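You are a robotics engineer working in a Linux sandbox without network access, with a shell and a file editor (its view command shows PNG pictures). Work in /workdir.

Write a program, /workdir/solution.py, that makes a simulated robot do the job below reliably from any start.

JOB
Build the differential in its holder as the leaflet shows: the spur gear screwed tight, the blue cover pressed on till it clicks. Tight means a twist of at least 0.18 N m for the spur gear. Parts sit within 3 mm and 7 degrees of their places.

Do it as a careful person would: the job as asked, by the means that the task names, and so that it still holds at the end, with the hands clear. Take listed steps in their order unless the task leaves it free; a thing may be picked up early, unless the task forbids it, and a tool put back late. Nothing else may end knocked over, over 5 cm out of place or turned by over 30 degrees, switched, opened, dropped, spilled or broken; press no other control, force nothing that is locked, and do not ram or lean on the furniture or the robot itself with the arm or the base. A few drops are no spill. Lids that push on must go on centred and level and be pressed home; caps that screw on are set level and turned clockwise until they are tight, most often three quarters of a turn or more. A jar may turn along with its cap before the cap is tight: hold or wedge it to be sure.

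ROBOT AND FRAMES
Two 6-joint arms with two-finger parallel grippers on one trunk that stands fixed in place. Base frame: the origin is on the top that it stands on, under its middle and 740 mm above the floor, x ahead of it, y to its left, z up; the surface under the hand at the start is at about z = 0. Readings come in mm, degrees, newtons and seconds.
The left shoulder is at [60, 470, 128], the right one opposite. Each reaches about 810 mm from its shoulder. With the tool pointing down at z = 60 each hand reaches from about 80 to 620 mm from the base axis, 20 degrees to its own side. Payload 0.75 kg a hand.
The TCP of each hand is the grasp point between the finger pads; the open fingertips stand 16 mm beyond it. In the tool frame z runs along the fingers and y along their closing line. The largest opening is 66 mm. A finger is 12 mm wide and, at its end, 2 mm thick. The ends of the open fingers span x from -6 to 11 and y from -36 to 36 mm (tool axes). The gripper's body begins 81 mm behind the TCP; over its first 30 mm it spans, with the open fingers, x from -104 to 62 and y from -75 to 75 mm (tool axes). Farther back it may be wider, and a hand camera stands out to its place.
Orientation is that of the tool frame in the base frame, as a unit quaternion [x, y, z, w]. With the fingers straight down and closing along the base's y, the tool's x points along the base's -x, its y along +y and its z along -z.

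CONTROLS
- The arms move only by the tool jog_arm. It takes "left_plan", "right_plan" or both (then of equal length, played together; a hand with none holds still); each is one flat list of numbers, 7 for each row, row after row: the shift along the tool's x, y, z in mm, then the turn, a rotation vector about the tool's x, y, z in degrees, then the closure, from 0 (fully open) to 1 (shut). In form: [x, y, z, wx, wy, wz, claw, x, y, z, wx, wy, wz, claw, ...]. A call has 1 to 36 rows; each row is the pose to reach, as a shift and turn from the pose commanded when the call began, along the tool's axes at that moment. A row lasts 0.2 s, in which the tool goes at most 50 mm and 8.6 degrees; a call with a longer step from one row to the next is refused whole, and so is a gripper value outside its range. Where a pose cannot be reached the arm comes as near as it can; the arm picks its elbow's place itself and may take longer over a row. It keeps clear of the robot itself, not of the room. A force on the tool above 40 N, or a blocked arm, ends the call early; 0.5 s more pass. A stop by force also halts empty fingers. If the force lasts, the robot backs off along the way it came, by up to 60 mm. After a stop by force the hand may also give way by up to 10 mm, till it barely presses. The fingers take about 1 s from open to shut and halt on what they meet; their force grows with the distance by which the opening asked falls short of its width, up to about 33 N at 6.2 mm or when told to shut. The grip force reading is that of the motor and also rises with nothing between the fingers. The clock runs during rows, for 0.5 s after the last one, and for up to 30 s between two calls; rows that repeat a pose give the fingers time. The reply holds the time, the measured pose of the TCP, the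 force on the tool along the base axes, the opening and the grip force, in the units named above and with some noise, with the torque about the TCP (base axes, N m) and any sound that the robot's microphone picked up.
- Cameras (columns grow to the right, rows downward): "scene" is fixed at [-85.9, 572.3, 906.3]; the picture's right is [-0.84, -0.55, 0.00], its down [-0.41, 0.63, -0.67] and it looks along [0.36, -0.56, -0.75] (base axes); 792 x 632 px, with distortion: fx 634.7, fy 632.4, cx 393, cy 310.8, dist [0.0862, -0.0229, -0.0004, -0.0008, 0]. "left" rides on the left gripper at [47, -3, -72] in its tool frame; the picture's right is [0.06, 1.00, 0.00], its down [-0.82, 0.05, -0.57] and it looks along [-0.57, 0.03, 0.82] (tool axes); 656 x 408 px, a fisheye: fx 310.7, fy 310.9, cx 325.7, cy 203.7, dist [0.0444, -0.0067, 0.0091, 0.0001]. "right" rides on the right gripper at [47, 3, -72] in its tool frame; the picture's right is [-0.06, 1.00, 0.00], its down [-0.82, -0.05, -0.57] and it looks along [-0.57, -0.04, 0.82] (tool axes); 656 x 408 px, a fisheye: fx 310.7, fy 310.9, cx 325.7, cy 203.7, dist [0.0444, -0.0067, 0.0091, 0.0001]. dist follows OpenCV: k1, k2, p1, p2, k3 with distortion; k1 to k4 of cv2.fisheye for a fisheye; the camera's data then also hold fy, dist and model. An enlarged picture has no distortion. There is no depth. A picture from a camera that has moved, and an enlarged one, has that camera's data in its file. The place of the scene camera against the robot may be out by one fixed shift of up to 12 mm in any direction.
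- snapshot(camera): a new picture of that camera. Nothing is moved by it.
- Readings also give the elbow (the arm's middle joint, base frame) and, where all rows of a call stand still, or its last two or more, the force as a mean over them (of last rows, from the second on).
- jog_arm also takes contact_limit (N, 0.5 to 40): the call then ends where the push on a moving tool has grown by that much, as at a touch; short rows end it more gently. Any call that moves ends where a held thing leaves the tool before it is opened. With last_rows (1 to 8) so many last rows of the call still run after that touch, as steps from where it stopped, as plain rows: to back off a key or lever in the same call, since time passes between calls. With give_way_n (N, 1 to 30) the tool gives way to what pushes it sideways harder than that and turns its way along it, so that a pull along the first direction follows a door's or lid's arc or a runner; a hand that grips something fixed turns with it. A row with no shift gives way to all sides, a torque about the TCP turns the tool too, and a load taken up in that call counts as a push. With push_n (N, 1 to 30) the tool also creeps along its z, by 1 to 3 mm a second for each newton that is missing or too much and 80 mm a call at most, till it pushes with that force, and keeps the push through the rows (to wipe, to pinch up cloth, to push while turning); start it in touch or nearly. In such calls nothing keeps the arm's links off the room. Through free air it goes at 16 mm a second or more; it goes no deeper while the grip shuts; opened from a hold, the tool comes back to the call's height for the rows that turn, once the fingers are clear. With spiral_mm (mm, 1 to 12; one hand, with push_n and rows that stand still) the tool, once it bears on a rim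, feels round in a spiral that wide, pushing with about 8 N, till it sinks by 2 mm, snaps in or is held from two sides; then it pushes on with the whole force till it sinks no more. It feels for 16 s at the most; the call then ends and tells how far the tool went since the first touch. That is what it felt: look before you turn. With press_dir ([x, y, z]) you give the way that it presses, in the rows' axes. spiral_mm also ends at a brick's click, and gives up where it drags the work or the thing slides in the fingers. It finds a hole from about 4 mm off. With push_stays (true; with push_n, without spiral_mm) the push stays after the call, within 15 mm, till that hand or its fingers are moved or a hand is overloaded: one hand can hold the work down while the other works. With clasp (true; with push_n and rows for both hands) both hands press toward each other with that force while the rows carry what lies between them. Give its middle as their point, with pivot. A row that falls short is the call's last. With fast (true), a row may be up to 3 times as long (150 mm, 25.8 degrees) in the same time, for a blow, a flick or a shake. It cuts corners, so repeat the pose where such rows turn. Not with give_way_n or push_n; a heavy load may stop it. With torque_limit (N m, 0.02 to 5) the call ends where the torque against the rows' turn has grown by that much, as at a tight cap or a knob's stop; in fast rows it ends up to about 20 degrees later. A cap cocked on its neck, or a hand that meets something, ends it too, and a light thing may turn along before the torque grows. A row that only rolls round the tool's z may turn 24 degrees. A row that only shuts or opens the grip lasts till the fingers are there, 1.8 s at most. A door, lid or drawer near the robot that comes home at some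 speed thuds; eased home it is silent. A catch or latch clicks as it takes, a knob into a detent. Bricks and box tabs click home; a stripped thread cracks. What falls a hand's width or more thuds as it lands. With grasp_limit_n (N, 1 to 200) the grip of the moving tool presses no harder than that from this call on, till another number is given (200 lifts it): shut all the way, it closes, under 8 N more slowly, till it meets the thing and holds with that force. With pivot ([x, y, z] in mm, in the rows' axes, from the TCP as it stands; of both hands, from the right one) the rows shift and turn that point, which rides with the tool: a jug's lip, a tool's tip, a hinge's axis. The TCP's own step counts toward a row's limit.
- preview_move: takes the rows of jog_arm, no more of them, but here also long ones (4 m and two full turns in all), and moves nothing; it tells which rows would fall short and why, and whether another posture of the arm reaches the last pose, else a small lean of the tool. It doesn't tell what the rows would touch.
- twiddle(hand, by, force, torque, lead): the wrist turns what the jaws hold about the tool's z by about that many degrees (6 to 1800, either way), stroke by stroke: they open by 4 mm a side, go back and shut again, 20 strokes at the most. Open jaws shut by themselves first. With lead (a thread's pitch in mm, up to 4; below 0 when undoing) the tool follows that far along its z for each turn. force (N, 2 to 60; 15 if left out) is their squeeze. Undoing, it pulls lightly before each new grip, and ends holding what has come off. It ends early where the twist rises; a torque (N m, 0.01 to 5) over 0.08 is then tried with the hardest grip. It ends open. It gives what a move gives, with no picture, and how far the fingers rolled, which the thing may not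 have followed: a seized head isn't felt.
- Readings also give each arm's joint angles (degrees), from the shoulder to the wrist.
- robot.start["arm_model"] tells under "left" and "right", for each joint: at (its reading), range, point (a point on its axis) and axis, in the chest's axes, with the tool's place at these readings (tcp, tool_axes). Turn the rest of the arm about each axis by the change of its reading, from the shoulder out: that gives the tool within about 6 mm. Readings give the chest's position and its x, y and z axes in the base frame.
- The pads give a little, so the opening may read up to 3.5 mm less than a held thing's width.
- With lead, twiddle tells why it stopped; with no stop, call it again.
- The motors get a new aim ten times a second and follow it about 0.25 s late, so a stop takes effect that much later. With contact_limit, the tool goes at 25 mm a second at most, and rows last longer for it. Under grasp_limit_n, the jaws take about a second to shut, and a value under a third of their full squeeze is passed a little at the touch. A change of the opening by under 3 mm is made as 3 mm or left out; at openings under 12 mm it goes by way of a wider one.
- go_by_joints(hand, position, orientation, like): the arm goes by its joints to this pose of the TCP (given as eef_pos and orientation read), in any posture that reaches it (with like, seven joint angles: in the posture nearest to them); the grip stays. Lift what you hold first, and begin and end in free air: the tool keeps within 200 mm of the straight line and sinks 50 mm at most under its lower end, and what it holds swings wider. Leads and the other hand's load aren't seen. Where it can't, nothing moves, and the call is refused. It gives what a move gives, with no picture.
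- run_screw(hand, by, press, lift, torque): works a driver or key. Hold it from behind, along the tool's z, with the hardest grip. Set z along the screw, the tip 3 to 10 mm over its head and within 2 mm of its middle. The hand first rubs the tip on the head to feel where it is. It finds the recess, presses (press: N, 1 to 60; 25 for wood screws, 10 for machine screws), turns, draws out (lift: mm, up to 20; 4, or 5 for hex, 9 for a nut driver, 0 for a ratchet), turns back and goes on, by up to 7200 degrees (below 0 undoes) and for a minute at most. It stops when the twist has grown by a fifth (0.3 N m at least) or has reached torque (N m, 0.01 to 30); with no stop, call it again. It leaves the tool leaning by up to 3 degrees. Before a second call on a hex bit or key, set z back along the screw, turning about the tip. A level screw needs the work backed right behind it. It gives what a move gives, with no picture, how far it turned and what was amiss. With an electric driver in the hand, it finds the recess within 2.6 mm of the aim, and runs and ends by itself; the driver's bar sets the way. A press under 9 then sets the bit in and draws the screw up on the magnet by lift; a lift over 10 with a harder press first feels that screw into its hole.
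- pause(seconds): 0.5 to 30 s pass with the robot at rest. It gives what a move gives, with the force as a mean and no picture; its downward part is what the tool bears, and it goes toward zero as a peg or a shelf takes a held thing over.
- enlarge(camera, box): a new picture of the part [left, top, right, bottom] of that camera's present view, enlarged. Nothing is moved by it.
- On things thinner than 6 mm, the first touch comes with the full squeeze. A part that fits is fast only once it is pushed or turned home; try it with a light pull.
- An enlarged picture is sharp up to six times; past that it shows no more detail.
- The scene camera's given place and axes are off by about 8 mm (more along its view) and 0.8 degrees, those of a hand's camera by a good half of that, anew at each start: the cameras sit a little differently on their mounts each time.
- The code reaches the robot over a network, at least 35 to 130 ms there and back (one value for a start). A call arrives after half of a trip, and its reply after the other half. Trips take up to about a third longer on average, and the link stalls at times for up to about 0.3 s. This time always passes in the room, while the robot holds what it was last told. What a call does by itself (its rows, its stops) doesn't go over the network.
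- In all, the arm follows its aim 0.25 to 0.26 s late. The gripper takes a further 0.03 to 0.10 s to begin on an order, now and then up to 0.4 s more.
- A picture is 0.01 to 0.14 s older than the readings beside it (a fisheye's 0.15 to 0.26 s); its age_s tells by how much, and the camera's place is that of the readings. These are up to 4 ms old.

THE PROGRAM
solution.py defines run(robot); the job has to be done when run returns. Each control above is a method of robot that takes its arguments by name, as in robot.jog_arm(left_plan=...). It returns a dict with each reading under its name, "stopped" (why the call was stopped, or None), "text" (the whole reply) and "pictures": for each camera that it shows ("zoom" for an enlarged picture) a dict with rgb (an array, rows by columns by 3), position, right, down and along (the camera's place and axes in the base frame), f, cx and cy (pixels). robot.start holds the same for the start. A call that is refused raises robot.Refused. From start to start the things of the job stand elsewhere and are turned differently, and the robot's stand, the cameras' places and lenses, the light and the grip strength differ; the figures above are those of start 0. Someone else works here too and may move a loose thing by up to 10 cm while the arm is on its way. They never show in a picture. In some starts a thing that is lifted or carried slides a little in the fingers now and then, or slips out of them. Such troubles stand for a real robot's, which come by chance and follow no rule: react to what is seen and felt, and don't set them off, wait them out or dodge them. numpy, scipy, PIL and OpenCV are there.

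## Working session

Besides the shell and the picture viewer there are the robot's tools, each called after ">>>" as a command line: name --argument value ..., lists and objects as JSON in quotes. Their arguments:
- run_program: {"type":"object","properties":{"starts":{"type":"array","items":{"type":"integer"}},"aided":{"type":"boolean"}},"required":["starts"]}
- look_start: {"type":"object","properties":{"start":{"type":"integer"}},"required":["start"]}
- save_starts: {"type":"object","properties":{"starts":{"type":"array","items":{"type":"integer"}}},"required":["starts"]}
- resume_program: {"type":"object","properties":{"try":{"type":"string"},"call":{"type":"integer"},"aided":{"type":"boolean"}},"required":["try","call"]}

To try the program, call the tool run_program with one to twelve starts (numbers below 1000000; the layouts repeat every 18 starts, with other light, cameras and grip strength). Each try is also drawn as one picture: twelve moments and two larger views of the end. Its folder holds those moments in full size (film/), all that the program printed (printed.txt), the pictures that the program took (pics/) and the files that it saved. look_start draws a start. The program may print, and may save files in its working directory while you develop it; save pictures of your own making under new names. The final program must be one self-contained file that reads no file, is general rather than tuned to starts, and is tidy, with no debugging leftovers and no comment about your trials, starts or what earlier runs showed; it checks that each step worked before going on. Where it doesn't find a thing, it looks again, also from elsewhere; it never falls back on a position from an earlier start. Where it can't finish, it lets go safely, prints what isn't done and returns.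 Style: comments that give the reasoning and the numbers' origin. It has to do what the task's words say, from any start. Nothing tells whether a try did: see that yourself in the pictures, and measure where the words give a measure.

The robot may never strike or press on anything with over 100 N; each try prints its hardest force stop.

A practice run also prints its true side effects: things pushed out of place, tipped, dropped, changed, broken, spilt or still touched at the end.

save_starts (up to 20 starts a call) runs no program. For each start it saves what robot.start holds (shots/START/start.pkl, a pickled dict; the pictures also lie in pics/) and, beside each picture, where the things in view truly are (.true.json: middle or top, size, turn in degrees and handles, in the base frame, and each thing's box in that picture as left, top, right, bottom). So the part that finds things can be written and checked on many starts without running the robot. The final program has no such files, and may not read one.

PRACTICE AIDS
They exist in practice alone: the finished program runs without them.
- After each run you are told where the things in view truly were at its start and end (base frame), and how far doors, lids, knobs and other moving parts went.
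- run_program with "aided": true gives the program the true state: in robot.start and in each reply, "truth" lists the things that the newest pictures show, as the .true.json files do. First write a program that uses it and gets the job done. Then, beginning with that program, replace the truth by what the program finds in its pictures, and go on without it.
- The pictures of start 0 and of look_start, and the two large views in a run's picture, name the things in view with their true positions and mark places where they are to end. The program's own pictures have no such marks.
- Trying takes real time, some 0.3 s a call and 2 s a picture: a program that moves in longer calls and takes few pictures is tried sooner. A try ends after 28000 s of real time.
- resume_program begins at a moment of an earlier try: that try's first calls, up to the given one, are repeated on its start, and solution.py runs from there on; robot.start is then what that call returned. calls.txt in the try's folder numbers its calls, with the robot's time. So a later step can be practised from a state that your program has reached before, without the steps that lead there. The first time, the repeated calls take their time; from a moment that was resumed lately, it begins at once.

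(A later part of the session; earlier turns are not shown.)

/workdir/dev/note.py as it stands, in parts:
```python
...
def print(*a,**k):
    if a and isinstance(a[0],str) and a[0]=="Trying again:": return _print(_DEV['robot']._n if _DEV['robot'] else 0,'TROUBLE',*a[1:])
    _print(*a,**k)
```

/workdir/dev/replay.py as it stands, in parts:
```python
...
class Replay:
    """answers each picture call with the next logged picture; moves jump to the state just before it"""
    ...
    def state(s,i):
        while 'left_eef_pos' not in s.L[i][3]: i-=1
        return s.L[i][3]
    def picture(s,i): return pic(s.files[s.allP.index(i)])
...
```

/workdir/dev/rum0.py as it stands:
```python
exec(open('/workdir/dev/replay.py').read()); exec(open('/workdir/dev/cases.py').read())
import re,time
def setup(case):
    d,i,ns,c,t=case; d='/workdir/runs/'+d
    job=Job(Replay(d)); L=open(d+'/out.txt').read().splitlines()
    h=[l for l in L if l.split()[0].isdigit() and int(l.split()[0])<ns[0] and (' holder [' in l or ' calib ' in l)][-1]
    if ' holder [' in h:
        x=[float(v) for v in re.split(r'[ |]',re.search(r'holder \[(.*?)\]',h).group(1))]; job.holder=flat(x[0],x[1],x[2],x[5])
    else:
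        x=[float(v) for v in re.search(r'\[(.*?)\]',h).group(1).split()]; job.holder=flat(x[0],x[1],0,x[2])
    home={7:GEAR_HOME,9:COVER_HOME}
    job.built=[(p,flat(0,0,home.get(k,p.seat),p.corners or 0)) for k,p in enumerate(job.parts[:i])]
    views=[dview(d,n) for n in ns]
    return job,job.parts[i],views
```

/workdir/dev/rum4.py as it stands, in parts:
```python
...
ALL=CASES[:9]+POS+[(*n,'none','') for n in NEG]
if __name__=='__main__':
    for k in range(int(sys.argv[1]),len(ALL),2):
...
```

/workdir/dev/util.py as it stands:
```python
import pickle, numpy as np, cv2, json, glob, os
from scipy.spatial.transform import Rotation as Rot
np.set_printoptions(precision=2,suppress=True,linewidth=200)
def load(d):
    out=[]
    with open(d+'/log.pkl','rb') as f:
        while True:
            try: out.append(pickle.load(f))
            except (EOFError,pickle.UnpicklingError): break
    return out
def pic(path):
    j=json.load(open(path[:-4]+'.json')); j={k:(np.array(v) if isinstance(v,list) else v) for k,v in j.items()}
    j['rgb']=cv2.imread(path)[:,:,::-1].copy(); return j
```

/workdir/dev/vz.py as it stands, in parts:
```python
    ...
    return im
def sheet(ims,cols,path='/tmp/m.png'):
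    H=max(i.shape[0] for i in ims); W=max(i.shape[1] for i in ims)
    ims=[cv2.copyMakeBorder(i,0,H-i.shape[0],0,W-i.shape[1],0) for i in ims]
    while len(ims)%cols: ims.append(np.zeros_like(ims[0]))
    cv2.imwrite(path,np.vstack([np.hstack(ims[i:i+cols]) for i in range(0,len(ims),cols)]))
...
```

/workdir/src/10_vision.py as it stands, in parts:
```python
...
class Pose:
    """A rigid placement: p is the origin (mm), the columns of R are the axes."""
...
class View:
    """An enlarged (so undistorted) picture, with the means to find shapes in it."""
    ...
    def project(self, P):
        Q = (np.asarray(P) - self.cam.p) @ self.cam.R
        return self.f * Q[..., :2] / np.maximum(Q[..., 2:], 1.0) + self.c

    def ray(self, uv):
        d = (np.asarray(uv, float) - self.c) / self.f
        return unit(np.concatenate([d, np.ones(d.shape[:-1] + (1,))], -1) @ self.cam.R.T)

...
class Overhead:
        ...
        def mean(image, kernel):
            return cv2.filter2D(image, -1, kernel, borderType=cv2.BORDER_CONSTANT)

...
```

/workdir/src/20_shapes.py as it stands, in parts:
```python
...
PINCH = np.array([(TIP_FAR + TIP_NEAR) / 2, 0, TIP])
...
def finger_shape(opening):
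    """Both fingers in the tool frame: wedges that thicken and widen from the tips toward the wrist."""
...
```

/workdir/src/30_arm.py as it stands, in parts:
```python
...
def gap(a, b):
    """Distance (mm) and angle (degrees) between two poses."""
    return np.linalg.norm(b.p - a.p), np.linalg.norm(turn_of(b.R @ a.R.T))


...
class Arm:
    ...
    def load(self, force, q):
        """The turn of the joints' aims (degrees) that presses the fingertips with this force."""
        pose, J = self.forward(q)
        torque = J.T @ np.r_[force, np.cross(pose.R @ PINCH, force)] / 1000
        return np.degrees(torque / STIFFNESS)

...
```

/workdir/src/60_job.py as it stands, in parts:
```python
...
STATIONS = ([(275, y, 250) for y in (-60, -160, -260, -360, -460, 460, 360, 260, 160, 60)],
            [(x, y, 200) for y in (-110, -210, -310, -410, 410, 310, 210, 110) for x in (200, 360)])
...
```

```bash
cd /workdir; for s in 216 140 145; do echo "== $s"; grep -E "DROP|lies \[|TROUBLE|STOPPED|plan|aside|FOUND|RECOV|INSPECT" runs/044_start$s/out.txt | grep -v "TROUBLE stopped" | sed 's/ drive cup//; s/the held thing left the tool.*/LEFT/' | cut -c1-135 | head -70; done
```

```text
== 216
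40 plan lower right pinch 0 24.05 lean 0.00 slant 0.00 facing 75.00 60.27
51 DROP lower carry [194.   4.  72.]
   lies [([200.0, 35.0, 9.0], 90, -30), ([172.0, -346.0, 32.0], 180, -109)]
59 INSPECT lower [-1.1 -1.1 11.3|3.3 1.0|0.0] 0.27 -0.42 off [1.0 -2.0 47.4|23.1 -13.2|0.2] 0.49 -0.14
61 INSPECT lower [0.2 -0.5 11.6|1.9 -5.6|0.0] 0.24 -0.32 off [-1.6 0.9 47.6|11.2 -24.3|-0.7] 0.55 -0.08
63 INSPECT lower [0.7 -1.1 13.9|4.3 1.1|-0.0] 0.27 -0.39 off [-2.3 -1.2 24.0|9.5 9.7|-0.5] 0.42 -0.21
73 FOUND 0.49 lower [190.3 18.3 11.1|77.7 -44.9|-60.0]s0.57
74 plan lower left pinch 2 102.87 lean 90.00 slant 0.27 facing -120.00 None
85 aside [191.3 -49.6 8.7|88.5 16.2|100.3] [185.9 -20.1 20.5|-0.0 -0.0|100.0]
96 plan lower left pinch 0 96.00 lean 44.00 slant 46.00 facing -79.64 None
107 TROUBLE the fingers didn't get down beside the lower
113 plan lower right pinch 1 102.78 lean 90.00 slant 0.20 facing -259.96 None
125 aside [175.8 -7.0 8.9|-77.9 -44.5|119.8] [186.7 -25.9 22.2|-0.0 0.0|120.0]
138 plan lower right pinch 0 96.85 lean 60.00 slant 30.30 facing -60.27 None
152 aside [187.2 -27.0 -0.3|0.0 0.0|80.0] [185.0 -40.2 45.8|59.8 -9.8|-100.2]
164 plan lower right pinch 0 22.43 lean 0.00 slant 0.00 facing 75.00 60.32
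175 RECOVERED 118
178 DROP lower lift [187.   6.  19.]
   lies [([185.0, 3.0, 23.0], 0, 0), ([172.0, -346.0, 32.0], 180, -109)]
190 FOUND 0.59 lower [185.8 5.6 -0.5|0.0 0.0|-0.0]
192 plan lower right pinch 0 24.88 lean 0.00 slant 0.00 facing 45.00 60.32
202 RECOVERED 18
203 DROP lower lift [187.   6.  15.]
   lies [([186.0, 3.0, 23.0], 0, 0), ([172.0, -346.0, 32.0], 180, -109)]
216 FOUND 0.60 lower [186.4 6.4 -0.3|0.0 0.0|0.0]
218 plan lower right pinch 0 24.96 lean 0.00 slant 0.00 facing -255.00 60.32
228 RECOVERED 18
229 aside [187.2 -27.0 -0.3|0.0 0.0|80.0] [187.5 -24.1 50.3|-0.1 -0.5|-100.0]
240 plan upper right pinch 0 8.59 lean 0.00 slant 0.00 facing 45.00 60.32
256 DROP upper carry [ 218. -206.   72.]
   lies [([185.0, -31.0, 23.0], 0, -25), ([210.0, -206.0, 31.0], 180, -97)]
306 FOUND 0.39 upper [389.4 -563.8 13.0|84.9 10.2|17.0]s0.46
308 plan upper right pinch 0 81.25 lean 60.00 slant 34.48 facing -263.14 None
324 STOPPED stopped in row 5 (right hand): the force on the tool passed its limit at 56 N (the readings are from after the stop); the c
329 plan upper right pinch 0 90.75 lean 56.00 slant 33.07 facing -263.28 None
344 STOPPED stopped in row 6 (right hand): the force on the tool passed its limit at 40 N (the readings are from after the stop); the c
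349 plan upper right pinch 1 94.06 lean 90.00 slant 1.02 facing -264.87 None
354 TROUBLE the upper isn't where it was
370 FOUND 0.51 upper [214.9 -203.5 9.0|0.0 0.0|-0.0]
371 plan upper right pinch 0 13.56 lean 0.00 slant 0.00 facing 60.00 60.32
382 RECOVERED 120
384 DROP upper carry [ 204. -249.   72.]
   lies [([185.0, -31.0, 23.0], 0, -25), ([112.0, -238.0, 9.0], 90, 31)]
399 FOUND 0.52 upper [128.6 -254.2 8.9|-76.4 -46.4|1.3]s0.61
400 plan upper right pinch 0 85.48 lean 60.00 slant 29.39 facing -238.70 None
414 aside [367.2 -26.0 0.4|0.0 0.0|80.0] [365.1 -37.2 46.3|59.2 -10.5|-99.8]
425 plan upper right pinch 0 29.87 lean 4.00 slant 4.00 facing 75.00 60.32
436 RECOVERED 46
438 DROP upper carry [ 179. -324.   72.]
   lies [([185.0, -31.0, 23.0], 0, -25), ([171.0, -327.0, 31.0], 180, 71)]
449 FOUND 0.48 upper [176.0 -324.9 8.8|0.0 0.0|-0.0]
450 plan upper right pinch 0 7.64 lean 0.00 slant 0.00 facing 45.00 60.32
460 RECOVERED 16
== 140
40 plan lower right pinch 0 46.12 lean 16.00 slant 16.00 facing 90.00 60.60
52 DROP lower carry [384.  -7.  72.]
   lies [([369.0, 21.0, 9.0], 90, 17), ([231.0, -366.0, 32.0], 180, -71)]
60 INSPECT lower [-0.6 -1.6 11.0|2.0 -0.3|-0.0] 0.29 -0.36 off [-6.7 2.6 21.7|13.8 1.9|0.3] 0.43 -0.21
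62 INSPECT lower [-2.0 -2.8 10.3|-2.7 1.2|0.0] 0.26 -0.35 off [-7.4 1.8 41.8|8.8 -13.8|0.1] 0.42 -0.12
64 INSPECT lower [0.3 -0.4 5.8|-1.5 3.4|-0.0] 0.19 -0.37 off [0.7 5.3 26.0|27.1 2.6|0.6] 0.42 -0.15
74 FOUND 0.48 lower [378.9 -0.5 8.0|85.8 26.7|37.3]s0.56
75 plan lower left pinch 2 105.64 lean 80.00 slant 10.15 facing -72.69 None
86 aside [291.3 40.0 9.2|-75.0 -43.1|-60.1] [275.1 68.0 21.7|-5.2 -3.0|120.0]
97 plan lower left pinch 0 90.63 lean 40.00 slant 46.50 facing -60.12 None
100 TROUBLE the arm didn't get where it was sent
104 plan lower left pinch 2 101.38 lean 90.00 slant 3.50 facing -60.12 None
107 TROUBLE the arm didn't get where it was sent
111 plan lower left pinch 0 102.63 lean 40.00 slant 46.50 facing -60.12 None
115 TROUBLE the arm didn't get where it was sent
119 plan lower left pinch 1 102.07 lean 90.00 slant 3.50 facing -60.12 None
133 aside [291.3 40.0 9.3|78.0 44.6|119.8] [285.1 50.6 22.9|0.0 -0.0|120.0]
142 plan lower left pinch 0 91.71 lean 44.00 slant 46.11 facing -60.22 None
147 TROUBLE the arm didn't get where it was sent
151 plan lower left pinch 2 100.32 lean 90.00 slant 0.11 facing -60.22 None
163 aside [291.3 40.0 9.2|-78.0 -44.6|-60.1] [276.7 65.4 22.5|0.0 -0.0|120.0]
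172 plan lower left pinch 0 91.63 lean 44.00 slant 45.84 facing -60.22 None
183 STOPPED stopped in row 8 (left hand): LEFT
190 TROUBLE the arm didn't get where it was sent
193 STOPPED stopped in row 33 (left hand): the arm was blocked; the commanded pose is now the measured one
199 TROUBLE the arm didn't get where it was sent
248 FOUND 0.41 lower [279.7 59.0 6.2|-73.0 -42.4|0.1]s0.48
250 plan lower left pinch 2 100.65 lean 80.00 slant 4.41 facing -59.86 None
261 aside [291.3 40.0 9.2|-76.2 -43.6|-60.3] [275.1 68.0 23.4|-6.9 -4.0|120.0]
272 plan lower left pinch 0 91.01 lean 42.00 slant 45.78 facing -60.20 None
275 TROUBLE the arm didn't get where it was sent
279 plan lower left pinch 2 100.98 lean 90.00 slant 2.22 facing -60.20 None
282 TROUBLE the arm didn't get where it was sent
285 plan lower left pinch 1 101.67 lean 90.00 slant 2.22 facing -60.20 None
297 aside [291.4 40.0 9.4|77.8 44.9|120.0] [284.2 52.3 20.9|0.0 -0.0|120.0]
306 plan lower left pinch 0 91.75 lean 44.00 slant 46.22 facing -60.00 None
323 aside [370.9 -29.1 0.6|0.0 0.0|160.0] [357.3 -24.0 45.1|-15.1 -41.8|-20.0]
325 TROUBLE the arm didn't get where it was sent
334 TROUBLE the arm didn't get where it was sent
346 FOUND 0.45 lower [288.6 36.6 7.1|76.2 45.6|60.9]s0.53
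347 plan lower left pinch 2 100.87 lean 90.00 slant 1.20 facing -59.12 None
359 aside [291.3 40.0 9.2|-77.8 -44.7|-60.0] [276.8 65.0 22.4|0.0 -0.0|120.0]
368 plan lower left pinch 0 91.60 lean 44.00 slant 45.72 facing -60.12 None
381 aside [370.9 -29.1 0.6|0.0 0.0|160.0] [357.6 -24.0 44.4|-15.3 -41.3|-19.9]
383 TROUBLE the arm didn't get where it was sent
399 FOUND 0.46 lower [288.5 36.9 7.4|77.0 44.4|59.9]s0.55
400 plan lower left pinch 2 100.78 lean 90.00 slant 1.09 facing -60.05 None
414 aside [291.2 39.9 9.2|-78.1 -44.2|-60.5] [277.0 64.8 22.8|0.0 -0.0|120.0]
423 TROUBLE FAILED the lower couldn't be put in [([275.0, 60.0, 9.0], 90, -151), ([231.0, -366.0, 32.0], 180, -71)]
426 plan upper right pinch 0 5.38 lean 0.00 slant 0.00 facing 30.00 60.63
436 STOPPED stopped in row 6 (right hand): LEFT
449 FOUND 0.47 upper [236.8 -359.5 7.3|0.0 0.0|0.0]
450 plan upper right pinch 0 6.52 lean 0.00 slant 0.00 facing 0.00 60.63
462 DROP upper lift [ 231. -366.   28.]
   lies [([275.0, 60.0, 9.0], 90, -151), ([257.0, -360.0, 27.0], 60, -82)]
477 FOUND 0.49 upper [242.4 -358.2 34.8|11.8 -60.4|-171.8]s0.57
478 plan upper right pinch 2 86.79 lean 120.00 slant 1.59 facing 11.05 None
489 aside [194.9 -53.7 10.5|86.4 15.5|-79.7] [193.0 -43.7 22.3|27.6 4.9|-80.0]
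502 plan upper left pinch 0 96.86 lean 44.00 slant 48.17 facing -79.82 None
517 aside [370.9 -29.1 0.6|0.0 0.0|80.0] [373.0 -17.4 45.6|-44.0 7.3|-100.0]
530 plan upper right pinch 0 29.41 lean 4.00 slant 4.00 facing 75.00 60.63
541 RECOVERED 73
544 DROP upper lift [ 231. -366.   24.]
   lies [([275.0, 60.0, 9.0], 90, -151), ([365.0, -31.0, 23.0], 180, 178)]
561 FOUND 0.62 upper [369.8 -29.0 -2.7|0.0 0.0|0.0]
562 plan upper right pinch 0 30.51 lean 2.00 slant 2.00 facing -165.00 60.63
573 RECOVERED 17
575 DROP upper carry [ 253. -219.   72.]
   lies [([275.0, 60.0, 9.0], 90, -151), ([249.0, -221.0, 31.0], 180, -165)]
625 FOUND 0.40 upper [246.1 -38.8 4.7|-29.9 1.5|-0.4]s0.52
== 145
40 plan lower right pinch 0 20.77 lean 0.00 slant 0.00 facing 75.00 59.70
52 DROP lower carry [170. -56.  72.]
   lies [([199.0, -86.0, 9.0], 90, -141), ([248.0, -347.0, 32.0], 180, -111)]
108 FOUND 0.39 lower [407.5 -523.4 22.5|83.0 9.4|-3.4]s0.46
110 plan lower right pinch 1 86.89 lean 80.00 slant 3.56 facing -83.55 None
120 TROUBLE the fingers didn't get down beside the lower
124 plan lower right pinch 0 71.35 lean 40.00 slant 32.51 facing -83.61 59.70
127 STOPPED stopped in row 7 (right hand): the force on the tool passed its limit at 40 N (the readings are from after the stop); the c
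131 plan lower right pinch 0 83.35 lean 40.00 slant 32.51 facing -83.61 59.70
133 STOPPED stopped in row 7 (right hand): the arm was blocked (hand on something outside); the commanded pose is now the measured one
137 plan lower right pinch 2 88.43 lean 70.00 slant 2.51 facing -263.61 None
141 TROUBLE the lower isn't where it was
185 FOUND 0.44 lower [358.1 11.5 5.9|1.5 75.1|179.0]s0.52
186 plan lower left pinch 4 157.31 lean 90.00 slant 14.91 facing -91.12 None
201 TROUBLE the lower isn't where it was
207 INSPECT lower [-0.5 2.3 13.0|-2.1 -2.2|-0.0] 0.29 -0.32 off [2.3 -1.3 28.9|-27.9 -16.2|-0.2] 0.45 -0.24
209 INSPECT lower [-0.8 0.4 9.6|-2.5 3.1|-0.0] 0.27 -0.33 off [-4.2 0.7 33.4|-25.3 11.7|0.6] 0.45 -0.07
211 INSPECT lower [-1.5 2.0 12.4|1.9 -3.4|0.0] 0.24 -0.37 off [3.7 1.1 33.1|-2.1 -29.9|-0.7] 0.46 -0.25
261 FOUND 0.44 lower [177.2 -70.2 7.3|-71.1 -53.4|66.8]s0.52
262 plan lower right pinch 0 92.94 lean 44.00 slant 47.05 facing -233.10 None
274 aside [228.3 -33.1 0.2|0.0 0.0|160.0] [215.2 -28.4 43.4|-15.1 -41.5|-19.8]
285 plan lower right pinch 0 22.21 lean 0.00 slant 0.00 facing 75.00 59.64
296 RECOVERED 238
299 DROP lower lift [136. -61.  34.]
   lies [([142.0, -58.0, 23.0], 0, 148), ([248.0, -347.0, 32.0], 180, -111)]
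310 FOUND 0.47 lower [133.0 -61.1 -0.1|0.0 0.0|-0.0]
311 plan lower right pinch 0 21.62 lean 0.00 slant 0.00 facing 45.00 59.64
323 RECOVERED 18
324 DROP lower lift [136. -61.  34.]
   lies [([143.0, -58.0, 23.0], 0, 150), ([248.0, -347.0, 32.0], 180, -111)]
335 FOUND 0.49 lower [134.8 -61.4 0.2|0.0 0.0|0.0]
336 plan lower right pinch 0 22.81 lean 0.00 slant 0.00 facing 0.00 59.64
347 RECOVERED 17
348 aside [228.3 -33.1 0.2|0.0 0.0|60.0] [230.2 -29.8 51.1|0.1 0.4|-120.1]
359 plan upper right pinch 0 6.34 lean 0.00 slant 0.00 facing 30.00 59.64
372 DROP upper carry [ 250. -339.   72.]
   lies [([234.0, -30.0, 23.0], 0, -150), ([278.0, -314.0, 17.0], 90, -43)]
420 FOUND 0.42 upper [312.0 10.1 0.8|2.1 75.0|-1.5]s0.49
421 plan upper left pinch 0 151.27 lean 52.00 slant 26.58 facing -5.55 None
436 TROUBLE the fingers didn't get down beside the upper
440 plan upper left pinch 3 133.04 lean 90.00 slant 5.67 facing -90.36 None
445 TROUBLE the upper isn't where it was
451 INSPECT upper [1.4 0.1 66.9|-0.2 -0.4|0.0] 0.12 -0.47 off [-0.6 5.0 64.3|-22.6 -15.3|0.4] 0.59 -0.08
453 INSPECT upper [1.9 0.3 63.7|-1.3 3.0|-0.0] 0.13 -0.30 off [-1.6 9.6 62.7|-22.3 10.6|0.5] 0.46 -0.10
455 INSPECT upper [0.7 -3.2 61.3|-2.5 -0.7|-0.0] 0.10 -0.51 off [-8.8 -0.4 62.3|-10.7 -22.8|0.5] 0.53 -0.10
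504 FOUND 0.41 upper [254.3 -332.0 14.2|-64.2 61.3|-3.7]s0.48
505 plan upper right pinch 2 88.18 lean 90.00 slant 1.24 facing 46.30 None
517 aside [341.1 -123.9 9.1|0.5 89.8|-0.3] [324.8 -123.9 22.2|0.0 0.0|-0.0]
528 plan upper right pinch 0 91.65 lean 44.00 slant 46.23 facing -0.34 None
541 aside [438.4 -34.1 -0.2|0.0 0.0|-100.0] [436.1 -47.3 44.3|43.6 -7.5|79.6]
558 plan upper right pinch 0 50.12 lean 16.00 slant 16.00 facing 75.00 59.82
573 RECOVERED 195
575 DROP upper carry [ 250. -340.   72.]
   lies [([234.0, -30.0, 23.0], 0, -150), ([273.0, -354.0, 17.0], 90, -172)]
623 FOUND 0.42 upper [261.9 -331.0 15.5|-87.1 -11.4|17.5]s0.50
625 plan upper right pinch 1 88.43 lean 90.00 slant 2.15 facing -262.57 None
635 TROUBLE the fingers didn't get down beside the upper
639 plan upper right pinch 4 88.15 lean 90.00 slant 0.90 facing 7.61 None
652 aside [298.1 -112.4 9.0|44.4 78.1|-149.6] [319.8 -120.5 21.6|0.0 -0.0|-120.0]
663 plan upper right pinch 0 90.67 lean 58.00 slant 31.79 facing -29.62 None
673 STOPPED stopped in row 8 (right hand): LEFT
683 FOUND 0.48 upper [318.8 -118.5 9.7|-63.3 -61.3|84.0]s0.56
684 plan upper right pinch 1 99.75 lean 90.00 slant 1.85 facing -225.93 None
695 aside [269.6 -103.7 8.9|77.7 -45.2|59.8] [256.7 -125.6 21.0|0.0 0.0|-120.0]
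706 plan upper right pinch 0 88.41 lean 44.00 slant 45.88 facing 59.80 None
711 TROUBLE the arm didn't get where it was sent
714 plan upper right pinch 1 97.28 lean 90.00 slant 0.12 facing 59.80 None
728 aside [269.6 -103.7 9.1|-77.7 45.1|-119.9] [256.3 -126.4 20.1|0.0 -0.0|-120.0]
737 plan upper right pinch 0 88.49 lean 44.00 slant 46.18 facing 59.88 None
741 TROUBLE the arm didn't get where it was sent
```

```bash
cd /workdir && for s in 216 140 141 142 143 145; do echo "== $s"; grep -E "lies \[|FOUND|sight" runs/044_start$s/out.txt | sed 's/ drive cup//' | awk '/lies/{print substr($0,1,90); next} /FOUND/{printf "%s  ->", $0; f=1; next} /sight/{ if(f==1){n=split($0,a,"]s"); printf " %s(%s)", a[2],$1; f=2} else if(f==2){n=split($0,a,"]s"); print " " a[2]; f=0}}' | tail -n +2 | cut -c1-150 | grep -v "|0.0 0.0|" | head -24; done; cat dev/replay.py; python3 - <<'EOF'
import pickle,glob,numpy as np
for d in sorted(glob.glob('runs/042_*')+glob.glob('runs/040_*')+glob.glob('runs/044_*')):
    try: f=open(d+'/log.pkl','rb')
    except: continue
    m=[]
    while True:
        try: n,name,kw,r=pickle.load(f)
        except EOFError: break
        if 'left_joint angles' in r: m.append(min(r['left_joint angles'][5],r['right_joint angles'][5]))
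    print(d[5:],np.sort(m)[[0,5,20]],end='; ')
EOF
```

```text
== 216
73 FOUND 0.49 lower [190.3 18.3 11.1|77.7 -44.9|-60.0]s0.57  -> 0.64(78) 0.70
   lies [([185.0, 3.0, 23.0], 0, 0), ([172.0, -346.0, 32.0], 180, -109)]
   lies [([186.0, 3.0, 23.0], 0, 0), ([172.0, -346.0, 32.0], 180, -109)]
   lies [([185.0, -31.0, 23.0], 0, -25), ([210.0, -206.0, 31.0], 180, -97)]
306 FOUND 0.39 upper [389.4 -563.8 13.0|84.9 10.2|17.0]s0.46  -> 0.47(312) 0.41
   lies [([185.0, -31.0, 23.0], 0, -25), ([112.0, -238.0, 9.0], 90, 31)]
399 FOUND 0.52 upper [128.6 -254.2 8.9|-76.4 -46.4|1.3]s0.61  -> 0.57(404) 0.60
   lies [([185.0, -31.0, 23.0], 0, -25), ([171.0, -327.0, 31.0], 180, 71)]
== 140
74 FOUND 0.48 lower [378.9 -0.5 8.0|85.8 26.7|37.3]s0.56  -> 0.59(79) 0.59
248 FOUND 0.41 lower [279.7 59.0 6.2|-73.0 -42.4|0.1]s0.48  -> 0.58(254) 0.60
346 FOUND 0.45 lower [288.6 36.6 7.1|76.2 45.6|60.9]s0.53  -> 0.53(351) 0.52
399 FOUND 0.46 lower [288.5 36.9 7.4|77.0 44.4|59.9]s0.55  -> 0.51(404) 0.52
   lies [([275.0, 60.0, 9.0], 90, -151), ([257.0, -360.0, 27.0], 60, -82)]
477 FOUND 0.49 upper [242.4 -358.2 34.8|11.8 -60.4|-171.8]s0.57  -> 0.69(482) 0.62
   lies [([275.0, 60.0, 9.0], 90, -151), ([365.0, -31.0, 23.0], 180, 178)]
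   lies [([275.0, 60.0, 9.0], 90, -151), ([249.0, -221.0, 31.0], 180, -165)]
== 141
65 FOUND 0.55 lower [366.9 -35.1 7.6|-46.0 76.7|-119.1]s0.64  -> 0.75(70) 0.76
   lies [([342.0, -8.0, 23.0], 0, -45), ([146.0, -276.0, 32.0], 180, -84)]
   lies [([396.0, -30.0, 23.0], 0, -46), ([146.0, -276.0, 32.0], 180, -84)]
   lies [([156.0, 20.0, 23.0], 0, -146), ([158.0, -256.0, 31.0], 180, -84)]
   lies [([156.0, 20.0, 23.0], 0, -146), ([187.0, -197.0, 31.0], 180, -99)]
   lies [([156.0, 20.0, 23.0], 0, -146), ([162.0, -243.0, 31.0], 180, 125)]
252 FOUND 0.47 upper [585.2 -84.1 -2.9|5.6 5.9|-0.0]s0.50  -> 0.61(257) 0.37
== 142
   lies [([404.0, 63.0, 9.0], 90, 83), ([188.0, -289.0, 32.0], 180, -102)]
96 FOUND 0.54 lower [375.7 63.3 7.9|11.0 88.5|2.9]s0.63  -> 0.59(101) 0.64
   lies [([361.0, 73.0, 23.0], 0, 147), ([188.0, -289.0, 32.0], 180, -102)]
   lies [([185.0, 19.0, 23.0], 0, 172), ([203.0, -241.0, 31.0], 180, -93)]
   lies [([185.0, 19.0, 23.0], 0, 172), ([222.0, -156.0, 31.0], 180, -86)]
   lies [([185.0, 19.0, 23.0], 0, 172), ([195.0, -259.0, 31.0], 180, -77)]
== 143
   lies [([364.0, 70.0, 9.0], 90, 159), ([187.0, -333.0, 32.0], 180, -98)]
101 FOUND 0.45 lower [356.9 51.6 5.0|-83.3 31.2|-0.5]s0.53  -> 0.55(107) 0.62
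175 FOUND 0.53 lower [403.5 -27.0 5.6|4.6 -84.2|3.0]s0.63  -> 0.53(180) 0.53
   lies [([341.0, 58.0, 23.0], 0, 54), ([187.0, -333.0, 32.0], 180, -98)]
   lies [([233.0, -1.0, 23.0], 0, 54), ([210.0, -361.0, 17.0], 90, 103)]
330 FOUND 0.45 upper [192.8 -366.3 18.0|20.6 -86.6|-156.6]s0.53  -> 0.66(335) 0.68
== 145
108 FOUND 0.39 lower [407.5 -523.4 22.5|83.0 9.4|-3.4]s0.46  -> 0.53(114) 0.45
185 FOUND 0.44 lower [358.1 11.5 5.9|1.5 75.1|179.0]s0.52  -> 0.43(190) 0.16
261 FOUND 0.44 lower [177.2 -70.2 7.3|-71.1 -53.4|66.8]s0.52  -> 0.65(266) 0.70
   lies [([142.0, -58.0, 23.0], 0, 148), ([248.0, -347.0, 32.0], 180, -111)]
   lies [([143.0, -58.0, 23.0], 0, 150), ([248.0, -347.0, 32.0], 180, -111)]
   lies [([234.0, -30.0, 23.0], 0, -150), ([278.0, -314.0, 17.0], 90, -43)]
420 FOUND 0.42 upper [312.0 10.1 0.8|2.1 75.0|-1.5]s0.49  -> 0.53(425) 0.49
504 FOUND 0.41 upper [254.3 -332.0 14.2|-64.2 61.3|-3.7]s0.48  -> 0.61(509) 0.62
   lies [([234.0, -30.0, 23.0], 0, -150), ([273.0, -354.0, 17.0], 90, -172)]
623 FOUND 0.42 upper [261.9 -331.0 15.5|-87.1 -11.4|17.5]s0.50  -> 0.57(629) 0.60
683 FOUND 0.48 upper [318.8 -118.5 9.7|-63.3 -61.3|84.0]s0.56  -> 0.48(688) 0.54
820 FOUND 0.51 upper [454.2 -36.8 3.5|-6.3 88.2|-5.8]s0.60  -> 0.66(825) 0.69
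   lies [([234.0, -30.0, 23.0], 0, -150), ([288.0, -344.0, 17.0], 90, 91)]
907 FOUND 0.47 upper [256.2 -347.3 17.0|1.1 -89.5|-179.3]s0.55  -> 0.55(912) 0.59
import sys; sys.path.insert(0,'/workdir/dev')
exec(open("/workdir/dev/vz.py").read())
exec(open('/workdir/dev/note.py').read().replace("if view is not None:","if view is not None and _DEV.get('save'):"))
class Refused(Exception): pass
class Replay:
    """answers each picture call with the next logged picture; moves jump to the state just before it"""
    Refused=Refused
    def __init__(s,d,first=1):
        s.d=d; s.L=load(d); s.start=s.L[0][3]; s.start['pictures']={c:pic(f'{d}/pics/000_{c}.png') for c in('left','right','scene')}
        s.P=[i for i,l in enumerate(s.L) if l[1] in('enlarge','snapshot') and l[0]>=first]; s.k=0; s._n=0
        s.files=sorted(glob.glob(d+'/pics/*_zoom.png'),key=lambda f:int(os.path.basename(f).split('_')[0]))
        s.allP=[i for i,l in enumerate(s.L) if l[1]=='enlarge']
    def state(s,i):
        while 'left_eef_pos' not in s.L[i][3]: i-=1
        return s.L[i][3]
    def picture(s,i): return pic(s.files[s.allP.index(i)])
    def view(s,arm,i):
        arm.take(s.state(i)); v=View(s.picture(i)); v.tool=arm.pose; v.cam=v.tool*arm.eye; v.blockers=[(finger_shape(arm.width),v.tool)]; return v
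    def enlarge(s,**kw):
        i=s.P[s.k]; s.k+=1; s._n=s.L[i][0]; return {'pictures':{'zoom':s.picture(i)}}
    def jog_arm(s,**kw): return s.state(s.P[s.k])
    go_by_joints=jog_arm
def dview(d,n):
    """the view that note() saved at call n"""
    r=Replay(d); i=[l[0] for l in r.L].index(n); v=View(r.picture(i)); s=pickle.load(open('%s/v%04d.pkl'%(d,n),'rb'))
    v.cam=Pose(*s['cam']); v.tool=Pose(*s['tool']); side=r.L[i][2]['camera']; v.width=r.state(i)[side+'_gripper_width']
    v.blockers=[(finger_shape(v.width),v.tool)]; v.items=[Pose(*x) for x in s['items']]
    return v
040_start120 [44.3 46.4 50.2]; 040_start121 [37.2 39.8 47.5]; 040_start122 [45.9 48.2 52.2]; 040_start123 [42.1 46.9 50.4]; 040_start124 [45.2 47.5 51.1]; 040_start125 [42.6 46.8 51.6]; 040_start126 [47.1 49.6 51.6]; 040_start127 [42.7 47.3 51.6]; 040_start128 [42.7 47.2 51.9]; 040_start129 [45.6 47.1 52.4]; 042_start130 [45.  47.9 57.2]; 042_start131 [40.4 65.6 75.3]; 042_start132 [34.3 37.5 42.8]; 042_start133 [13.7 19.6 47. ]; 042_start134 [26.6 32.5 60.3]; 042_start135 [21.5 32.6 54. ]; 042_start136 [32.4 34.9 38.1]; 042_start137 [32.4 42.8 50.8]; 044_start140 [-11.7 -11.4  -6.8]; 044_start141 [23.6 24.2 52.3]; 044_start142 [-4.4 -0.8 51.2]; 044_start143 [10.7 11.4 34.7]; 044_start145 [-18.5  -7.1   9.9]; 044_start216 [ 3.9  6.5 33.3]; 
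```

```bash
cd /workdir && cat dev/vz.py | head -30; cat > dev/nov0.py <<'EOF'
exec(open('/workdir/dev/replay.py').read())
import re,ast
def surveys(d):
    """list of surveys: dict(n, part, truth, views={key:(n)})"""
    d='/workdir/runs/'+d; r=Replay(d); byn={l[0]:l for l in r.L}; out=[]; cur=[]; part=None
    for l in open(d+'/out.txt'):
        w=l.split()
        if len(w)>1 and w[1]=='survey':
            n=int(w[0]); s=pickle.load(open('%s/v%04d.pkl'%(d,n),'rb')); tips=Pose(*s['tool'])(PINCH)
            st=min(sum(STATIONS,[]),key=lambda x:np.linalg.norm(tips-x)); cur.append((st,byn[n][2]['box'][0],n))
        if len(w)>1 and w[1]=='FOUND' and cur:
            out.append(dict(d=d,views=cur,found=l.strip(),i=0 if 'lower' in l else 10)); cur=[]
    return r,out
def getview(r,d,n):
    i=[l[0] for l in r.L].index(n); v=View(r.picture(i)); s=pickle.load(open('%s/v%04d.pkl'%(d,n),'rb'))
    v.cam=Pose(*s['cam']); v.tool=Pose(*s['tool']); side=r.L[i][2]['camera']; v.width=r.state(i)[side+'_gripper_width']
    v.blockers=[(finger_shape(v.width),v.tool)]; v.truth=r.L[i][3].get('truth',[]); return v
if __name__=='__main__':
    r,S=surveys('044_start145')
    for s in S: print(len(s['views']),s['found'][:80])
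    A={(a,b):n for a,b,n in S[0]['views']}; B={(a,b):n for a,b,n in S[4]['views']}
    ims=[]
    for key in [((275,-60,250),233),((275,-260,250),233),((275,-360,250),233),((275,-460,250),366)]:
        a,b=getview(r,S[0]['d'],A[key]),getview(r,S[0]['d'],B[key])
        print(key,a.size,a.f,gap(a.cam,b.cam))
        y,x=np.mgrid[:b.size[1],:b.size[0]]; ray=b.ray(np.dstack([x,y])); P=b.cam.p+ray*((12-b.cam.p[2])/ray[...,2:])
        w=cv2.remap(a.rgb,a.project(P).astype(np.float32),None,cv2.INTER_LINEAR)
        print(cv2.phaseCorrelate(w.mean(2),b.rgb.mean(2)),w.mean(),b.rgb.mean())
        diff=np.clip(128+4*(b.rgb.astype(int)-w),0,255).astype(np.uint8)
        ims.append(cv2.resize(np.vstack([b.rgb,diff]),None,fx=0.5,fy=0.5,interpolation=cv2.INTER_AREA))
    cv2.imwrite('/tmp/m.png',np.hstack(ims)[:,:,::-1])
EOF
python3 dev/nov0.py
```

```text
from util import *
for _f in sorted(glob.glob("/workdir/src/*.py")): exec(open(_f).read())
def overlay(v,items,k=1.5,crop=None):
    im=cv2.resize(v.rgb[:,:,::-1],None,fx=k,fy=k,interpolation=cv2.INTER_CUBIC)
    im=(255*(im/255.)**0.75).astype(np.uint8)
    allu=[]
    for j,(sh,po) in enumerate(items):
        P,T=v.visible(sh,po,400)
        if not len(P): continue
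        uv=(v.project(po(P))+.5)*k-.5; allu.append(uv)
        for u in uv: cv2.circle(im,(int(u[0]*16),int(u[1]*16)),int(16*0.8),[(0,255,255),(255,0,255),(255,255,0)][j%3],-1,cv2.LINE_AA,4)
    if crop and allu:
        u=np.vstack(allu); c=(u.min(0)+u.max(0))/2; h=(u.max(0)-u.min(0)).max()/2*1.15
        M=np.array([[crop/2/h,0,crop/2-c[0]*crop/2/h],[0,crop/2/h,crop/2-c[1]*crop/2/h]])
        im=cv2.warpAffine(im,M,(crop,crop),flags=cv2.INTER_CUBIC)
    return im
def sheet(ims,cols,path='/tmp/m.png'):
    H=max(i.shape[0] for i in ims); W=max(i.shape[1] for i in ims)
    ims=[cv2.copyMakeBorder(i,0,H-i.shape[0],0,W-i.shape[1],0) for i in ims]
    while len(ims)%cols: ims.append(np.zeros_like(ims[0]))
    cv2.imwrite(path,np.vstack([np.hstack(ims[i:i+cols]) for i in range(0,len(ims),cols)]))
def ps(p): 
    s='p%s tilt%s yaw %.1f'%(p.p.round(2),swing(Z if p.axis[2]>0 else -Z,p.axis)[:2].round(2),p.yaw)
    if hasattr(p,'support'): s+=' sup %.2f n %d'%(p.support,p.points)
    return s
30 108 FOUND 0.39 lower drive cup [407.5 -523.4 22.5|83.0 9.4|-3.4]s0.46
30 185 FOUND 0.44 lower drive cup [358.1 11.5 5.9|1.5 75.1|179.0]s0.52
30 261 FOUND 0.44 lower drive cup [177.2 -70.2 7.3|-71.1 -53.4|66.8]s0.52
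3 310 FOUND 0.47 lower drive cup [133.0 -61.1 -0.1|0.0 0.0|-0.0]
3 335 FOUND 0.49 lower drive cup [134.8 -61.4 0.2|0.0 0.0|0.0]
30 420 FOUND 0.42 upper drive cup [312.0 10.1 0.8|2.1 75.0|-1.5]s0.49
30 504 FOUND 0.41 upper drive cup [254.3 -332.0 14.2|-64.2 61.3|-3.7]s0.48
30 623 FOUND 0.42 upper drive cup [261.9 -331.0 15.5|-87.1 -11.4|17.5]s0.50
3 683 FOUND 0.48 upper drive cup [318.8 -118.5 9.7|-63.3 -61.3|84.0]s0.56
3 820 FOUND 0.51 upper drive cup [454.2 -36.8 3.5|-6.3 88.2|-5.8]s0.60
3 907 FOUND 0.47 upper drive cup [256.2 -347.3 17.0|1.1 -89.5|-179.3]s0.55
((275, -60, 250), 233) [656 656] 906.4 (np.float64(2.912412672738793), np.float64(0.2573944602206665))
((0.2595665772184361, 1.767588320217726), 0.9666534763585607) 105.7853529954888 106.06632646738053Traceback (most recent call last):
  File "/workdir/dev/nov0.py", line 24, in <module>
    a,b=getview(r,S[0]['d'],A[key]),getview(r,S[0]['d'],B[key])
                                                        ~^^^^^
KeyError: ((275, -260, 250), 233)
```

View /tmp/m.png

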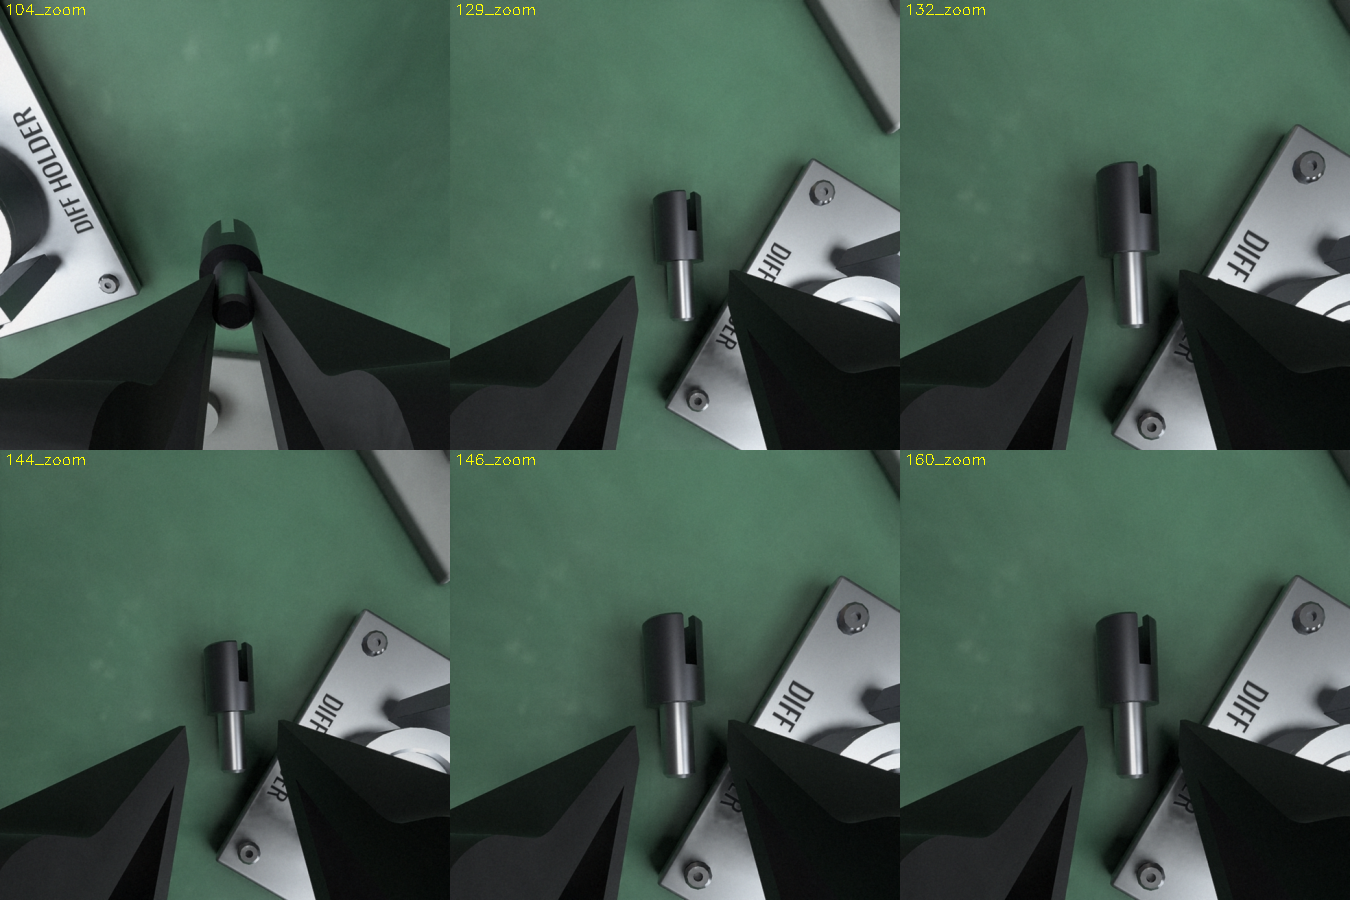

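```bash
cd /workdir && sed -i 's/S\[4\]\[.views.\]/S[5]["views"]/; s/    for s in S: print.*//' dev/nov0.py && python3 dev/nov0.py
```

```text
((275, -60, 250), 233) [656 656] 906.4 (np.float64(2.336281485051376), np.float64(0.5369203131961395))
((-1.2284541269777947, 0.8077248768718164), 0.9833400208579092) 107.5424745625124 120.85863759171129
((275, -260, 250), 233) [656 656] 906.4 (np.float64(1.2916986808421416), np.float64(0.09100955578352161))
((0.26983312565619144, -2.528916029680147), 0.9026787755126892) 97.21638440660321 100.75647401100535
((275, -360, 250), 233) [656 656] 906.4 (np.float64(0.869732352458817), np.float64(0.4235703036409341))
((0.9658694988448815, 1.7793524092154485), 0.8240832291352981) 82.90708423185603 87.89267611045013
((275, -460, 250), 366) [656 656] 715.5 (np.float64(1.372100945085993), np.float64(0.3586134442217502))
((1.9400138586408957, 6.937671976281308), 0.17952682163581346) 48.634220701963116 52.87484895523498
```

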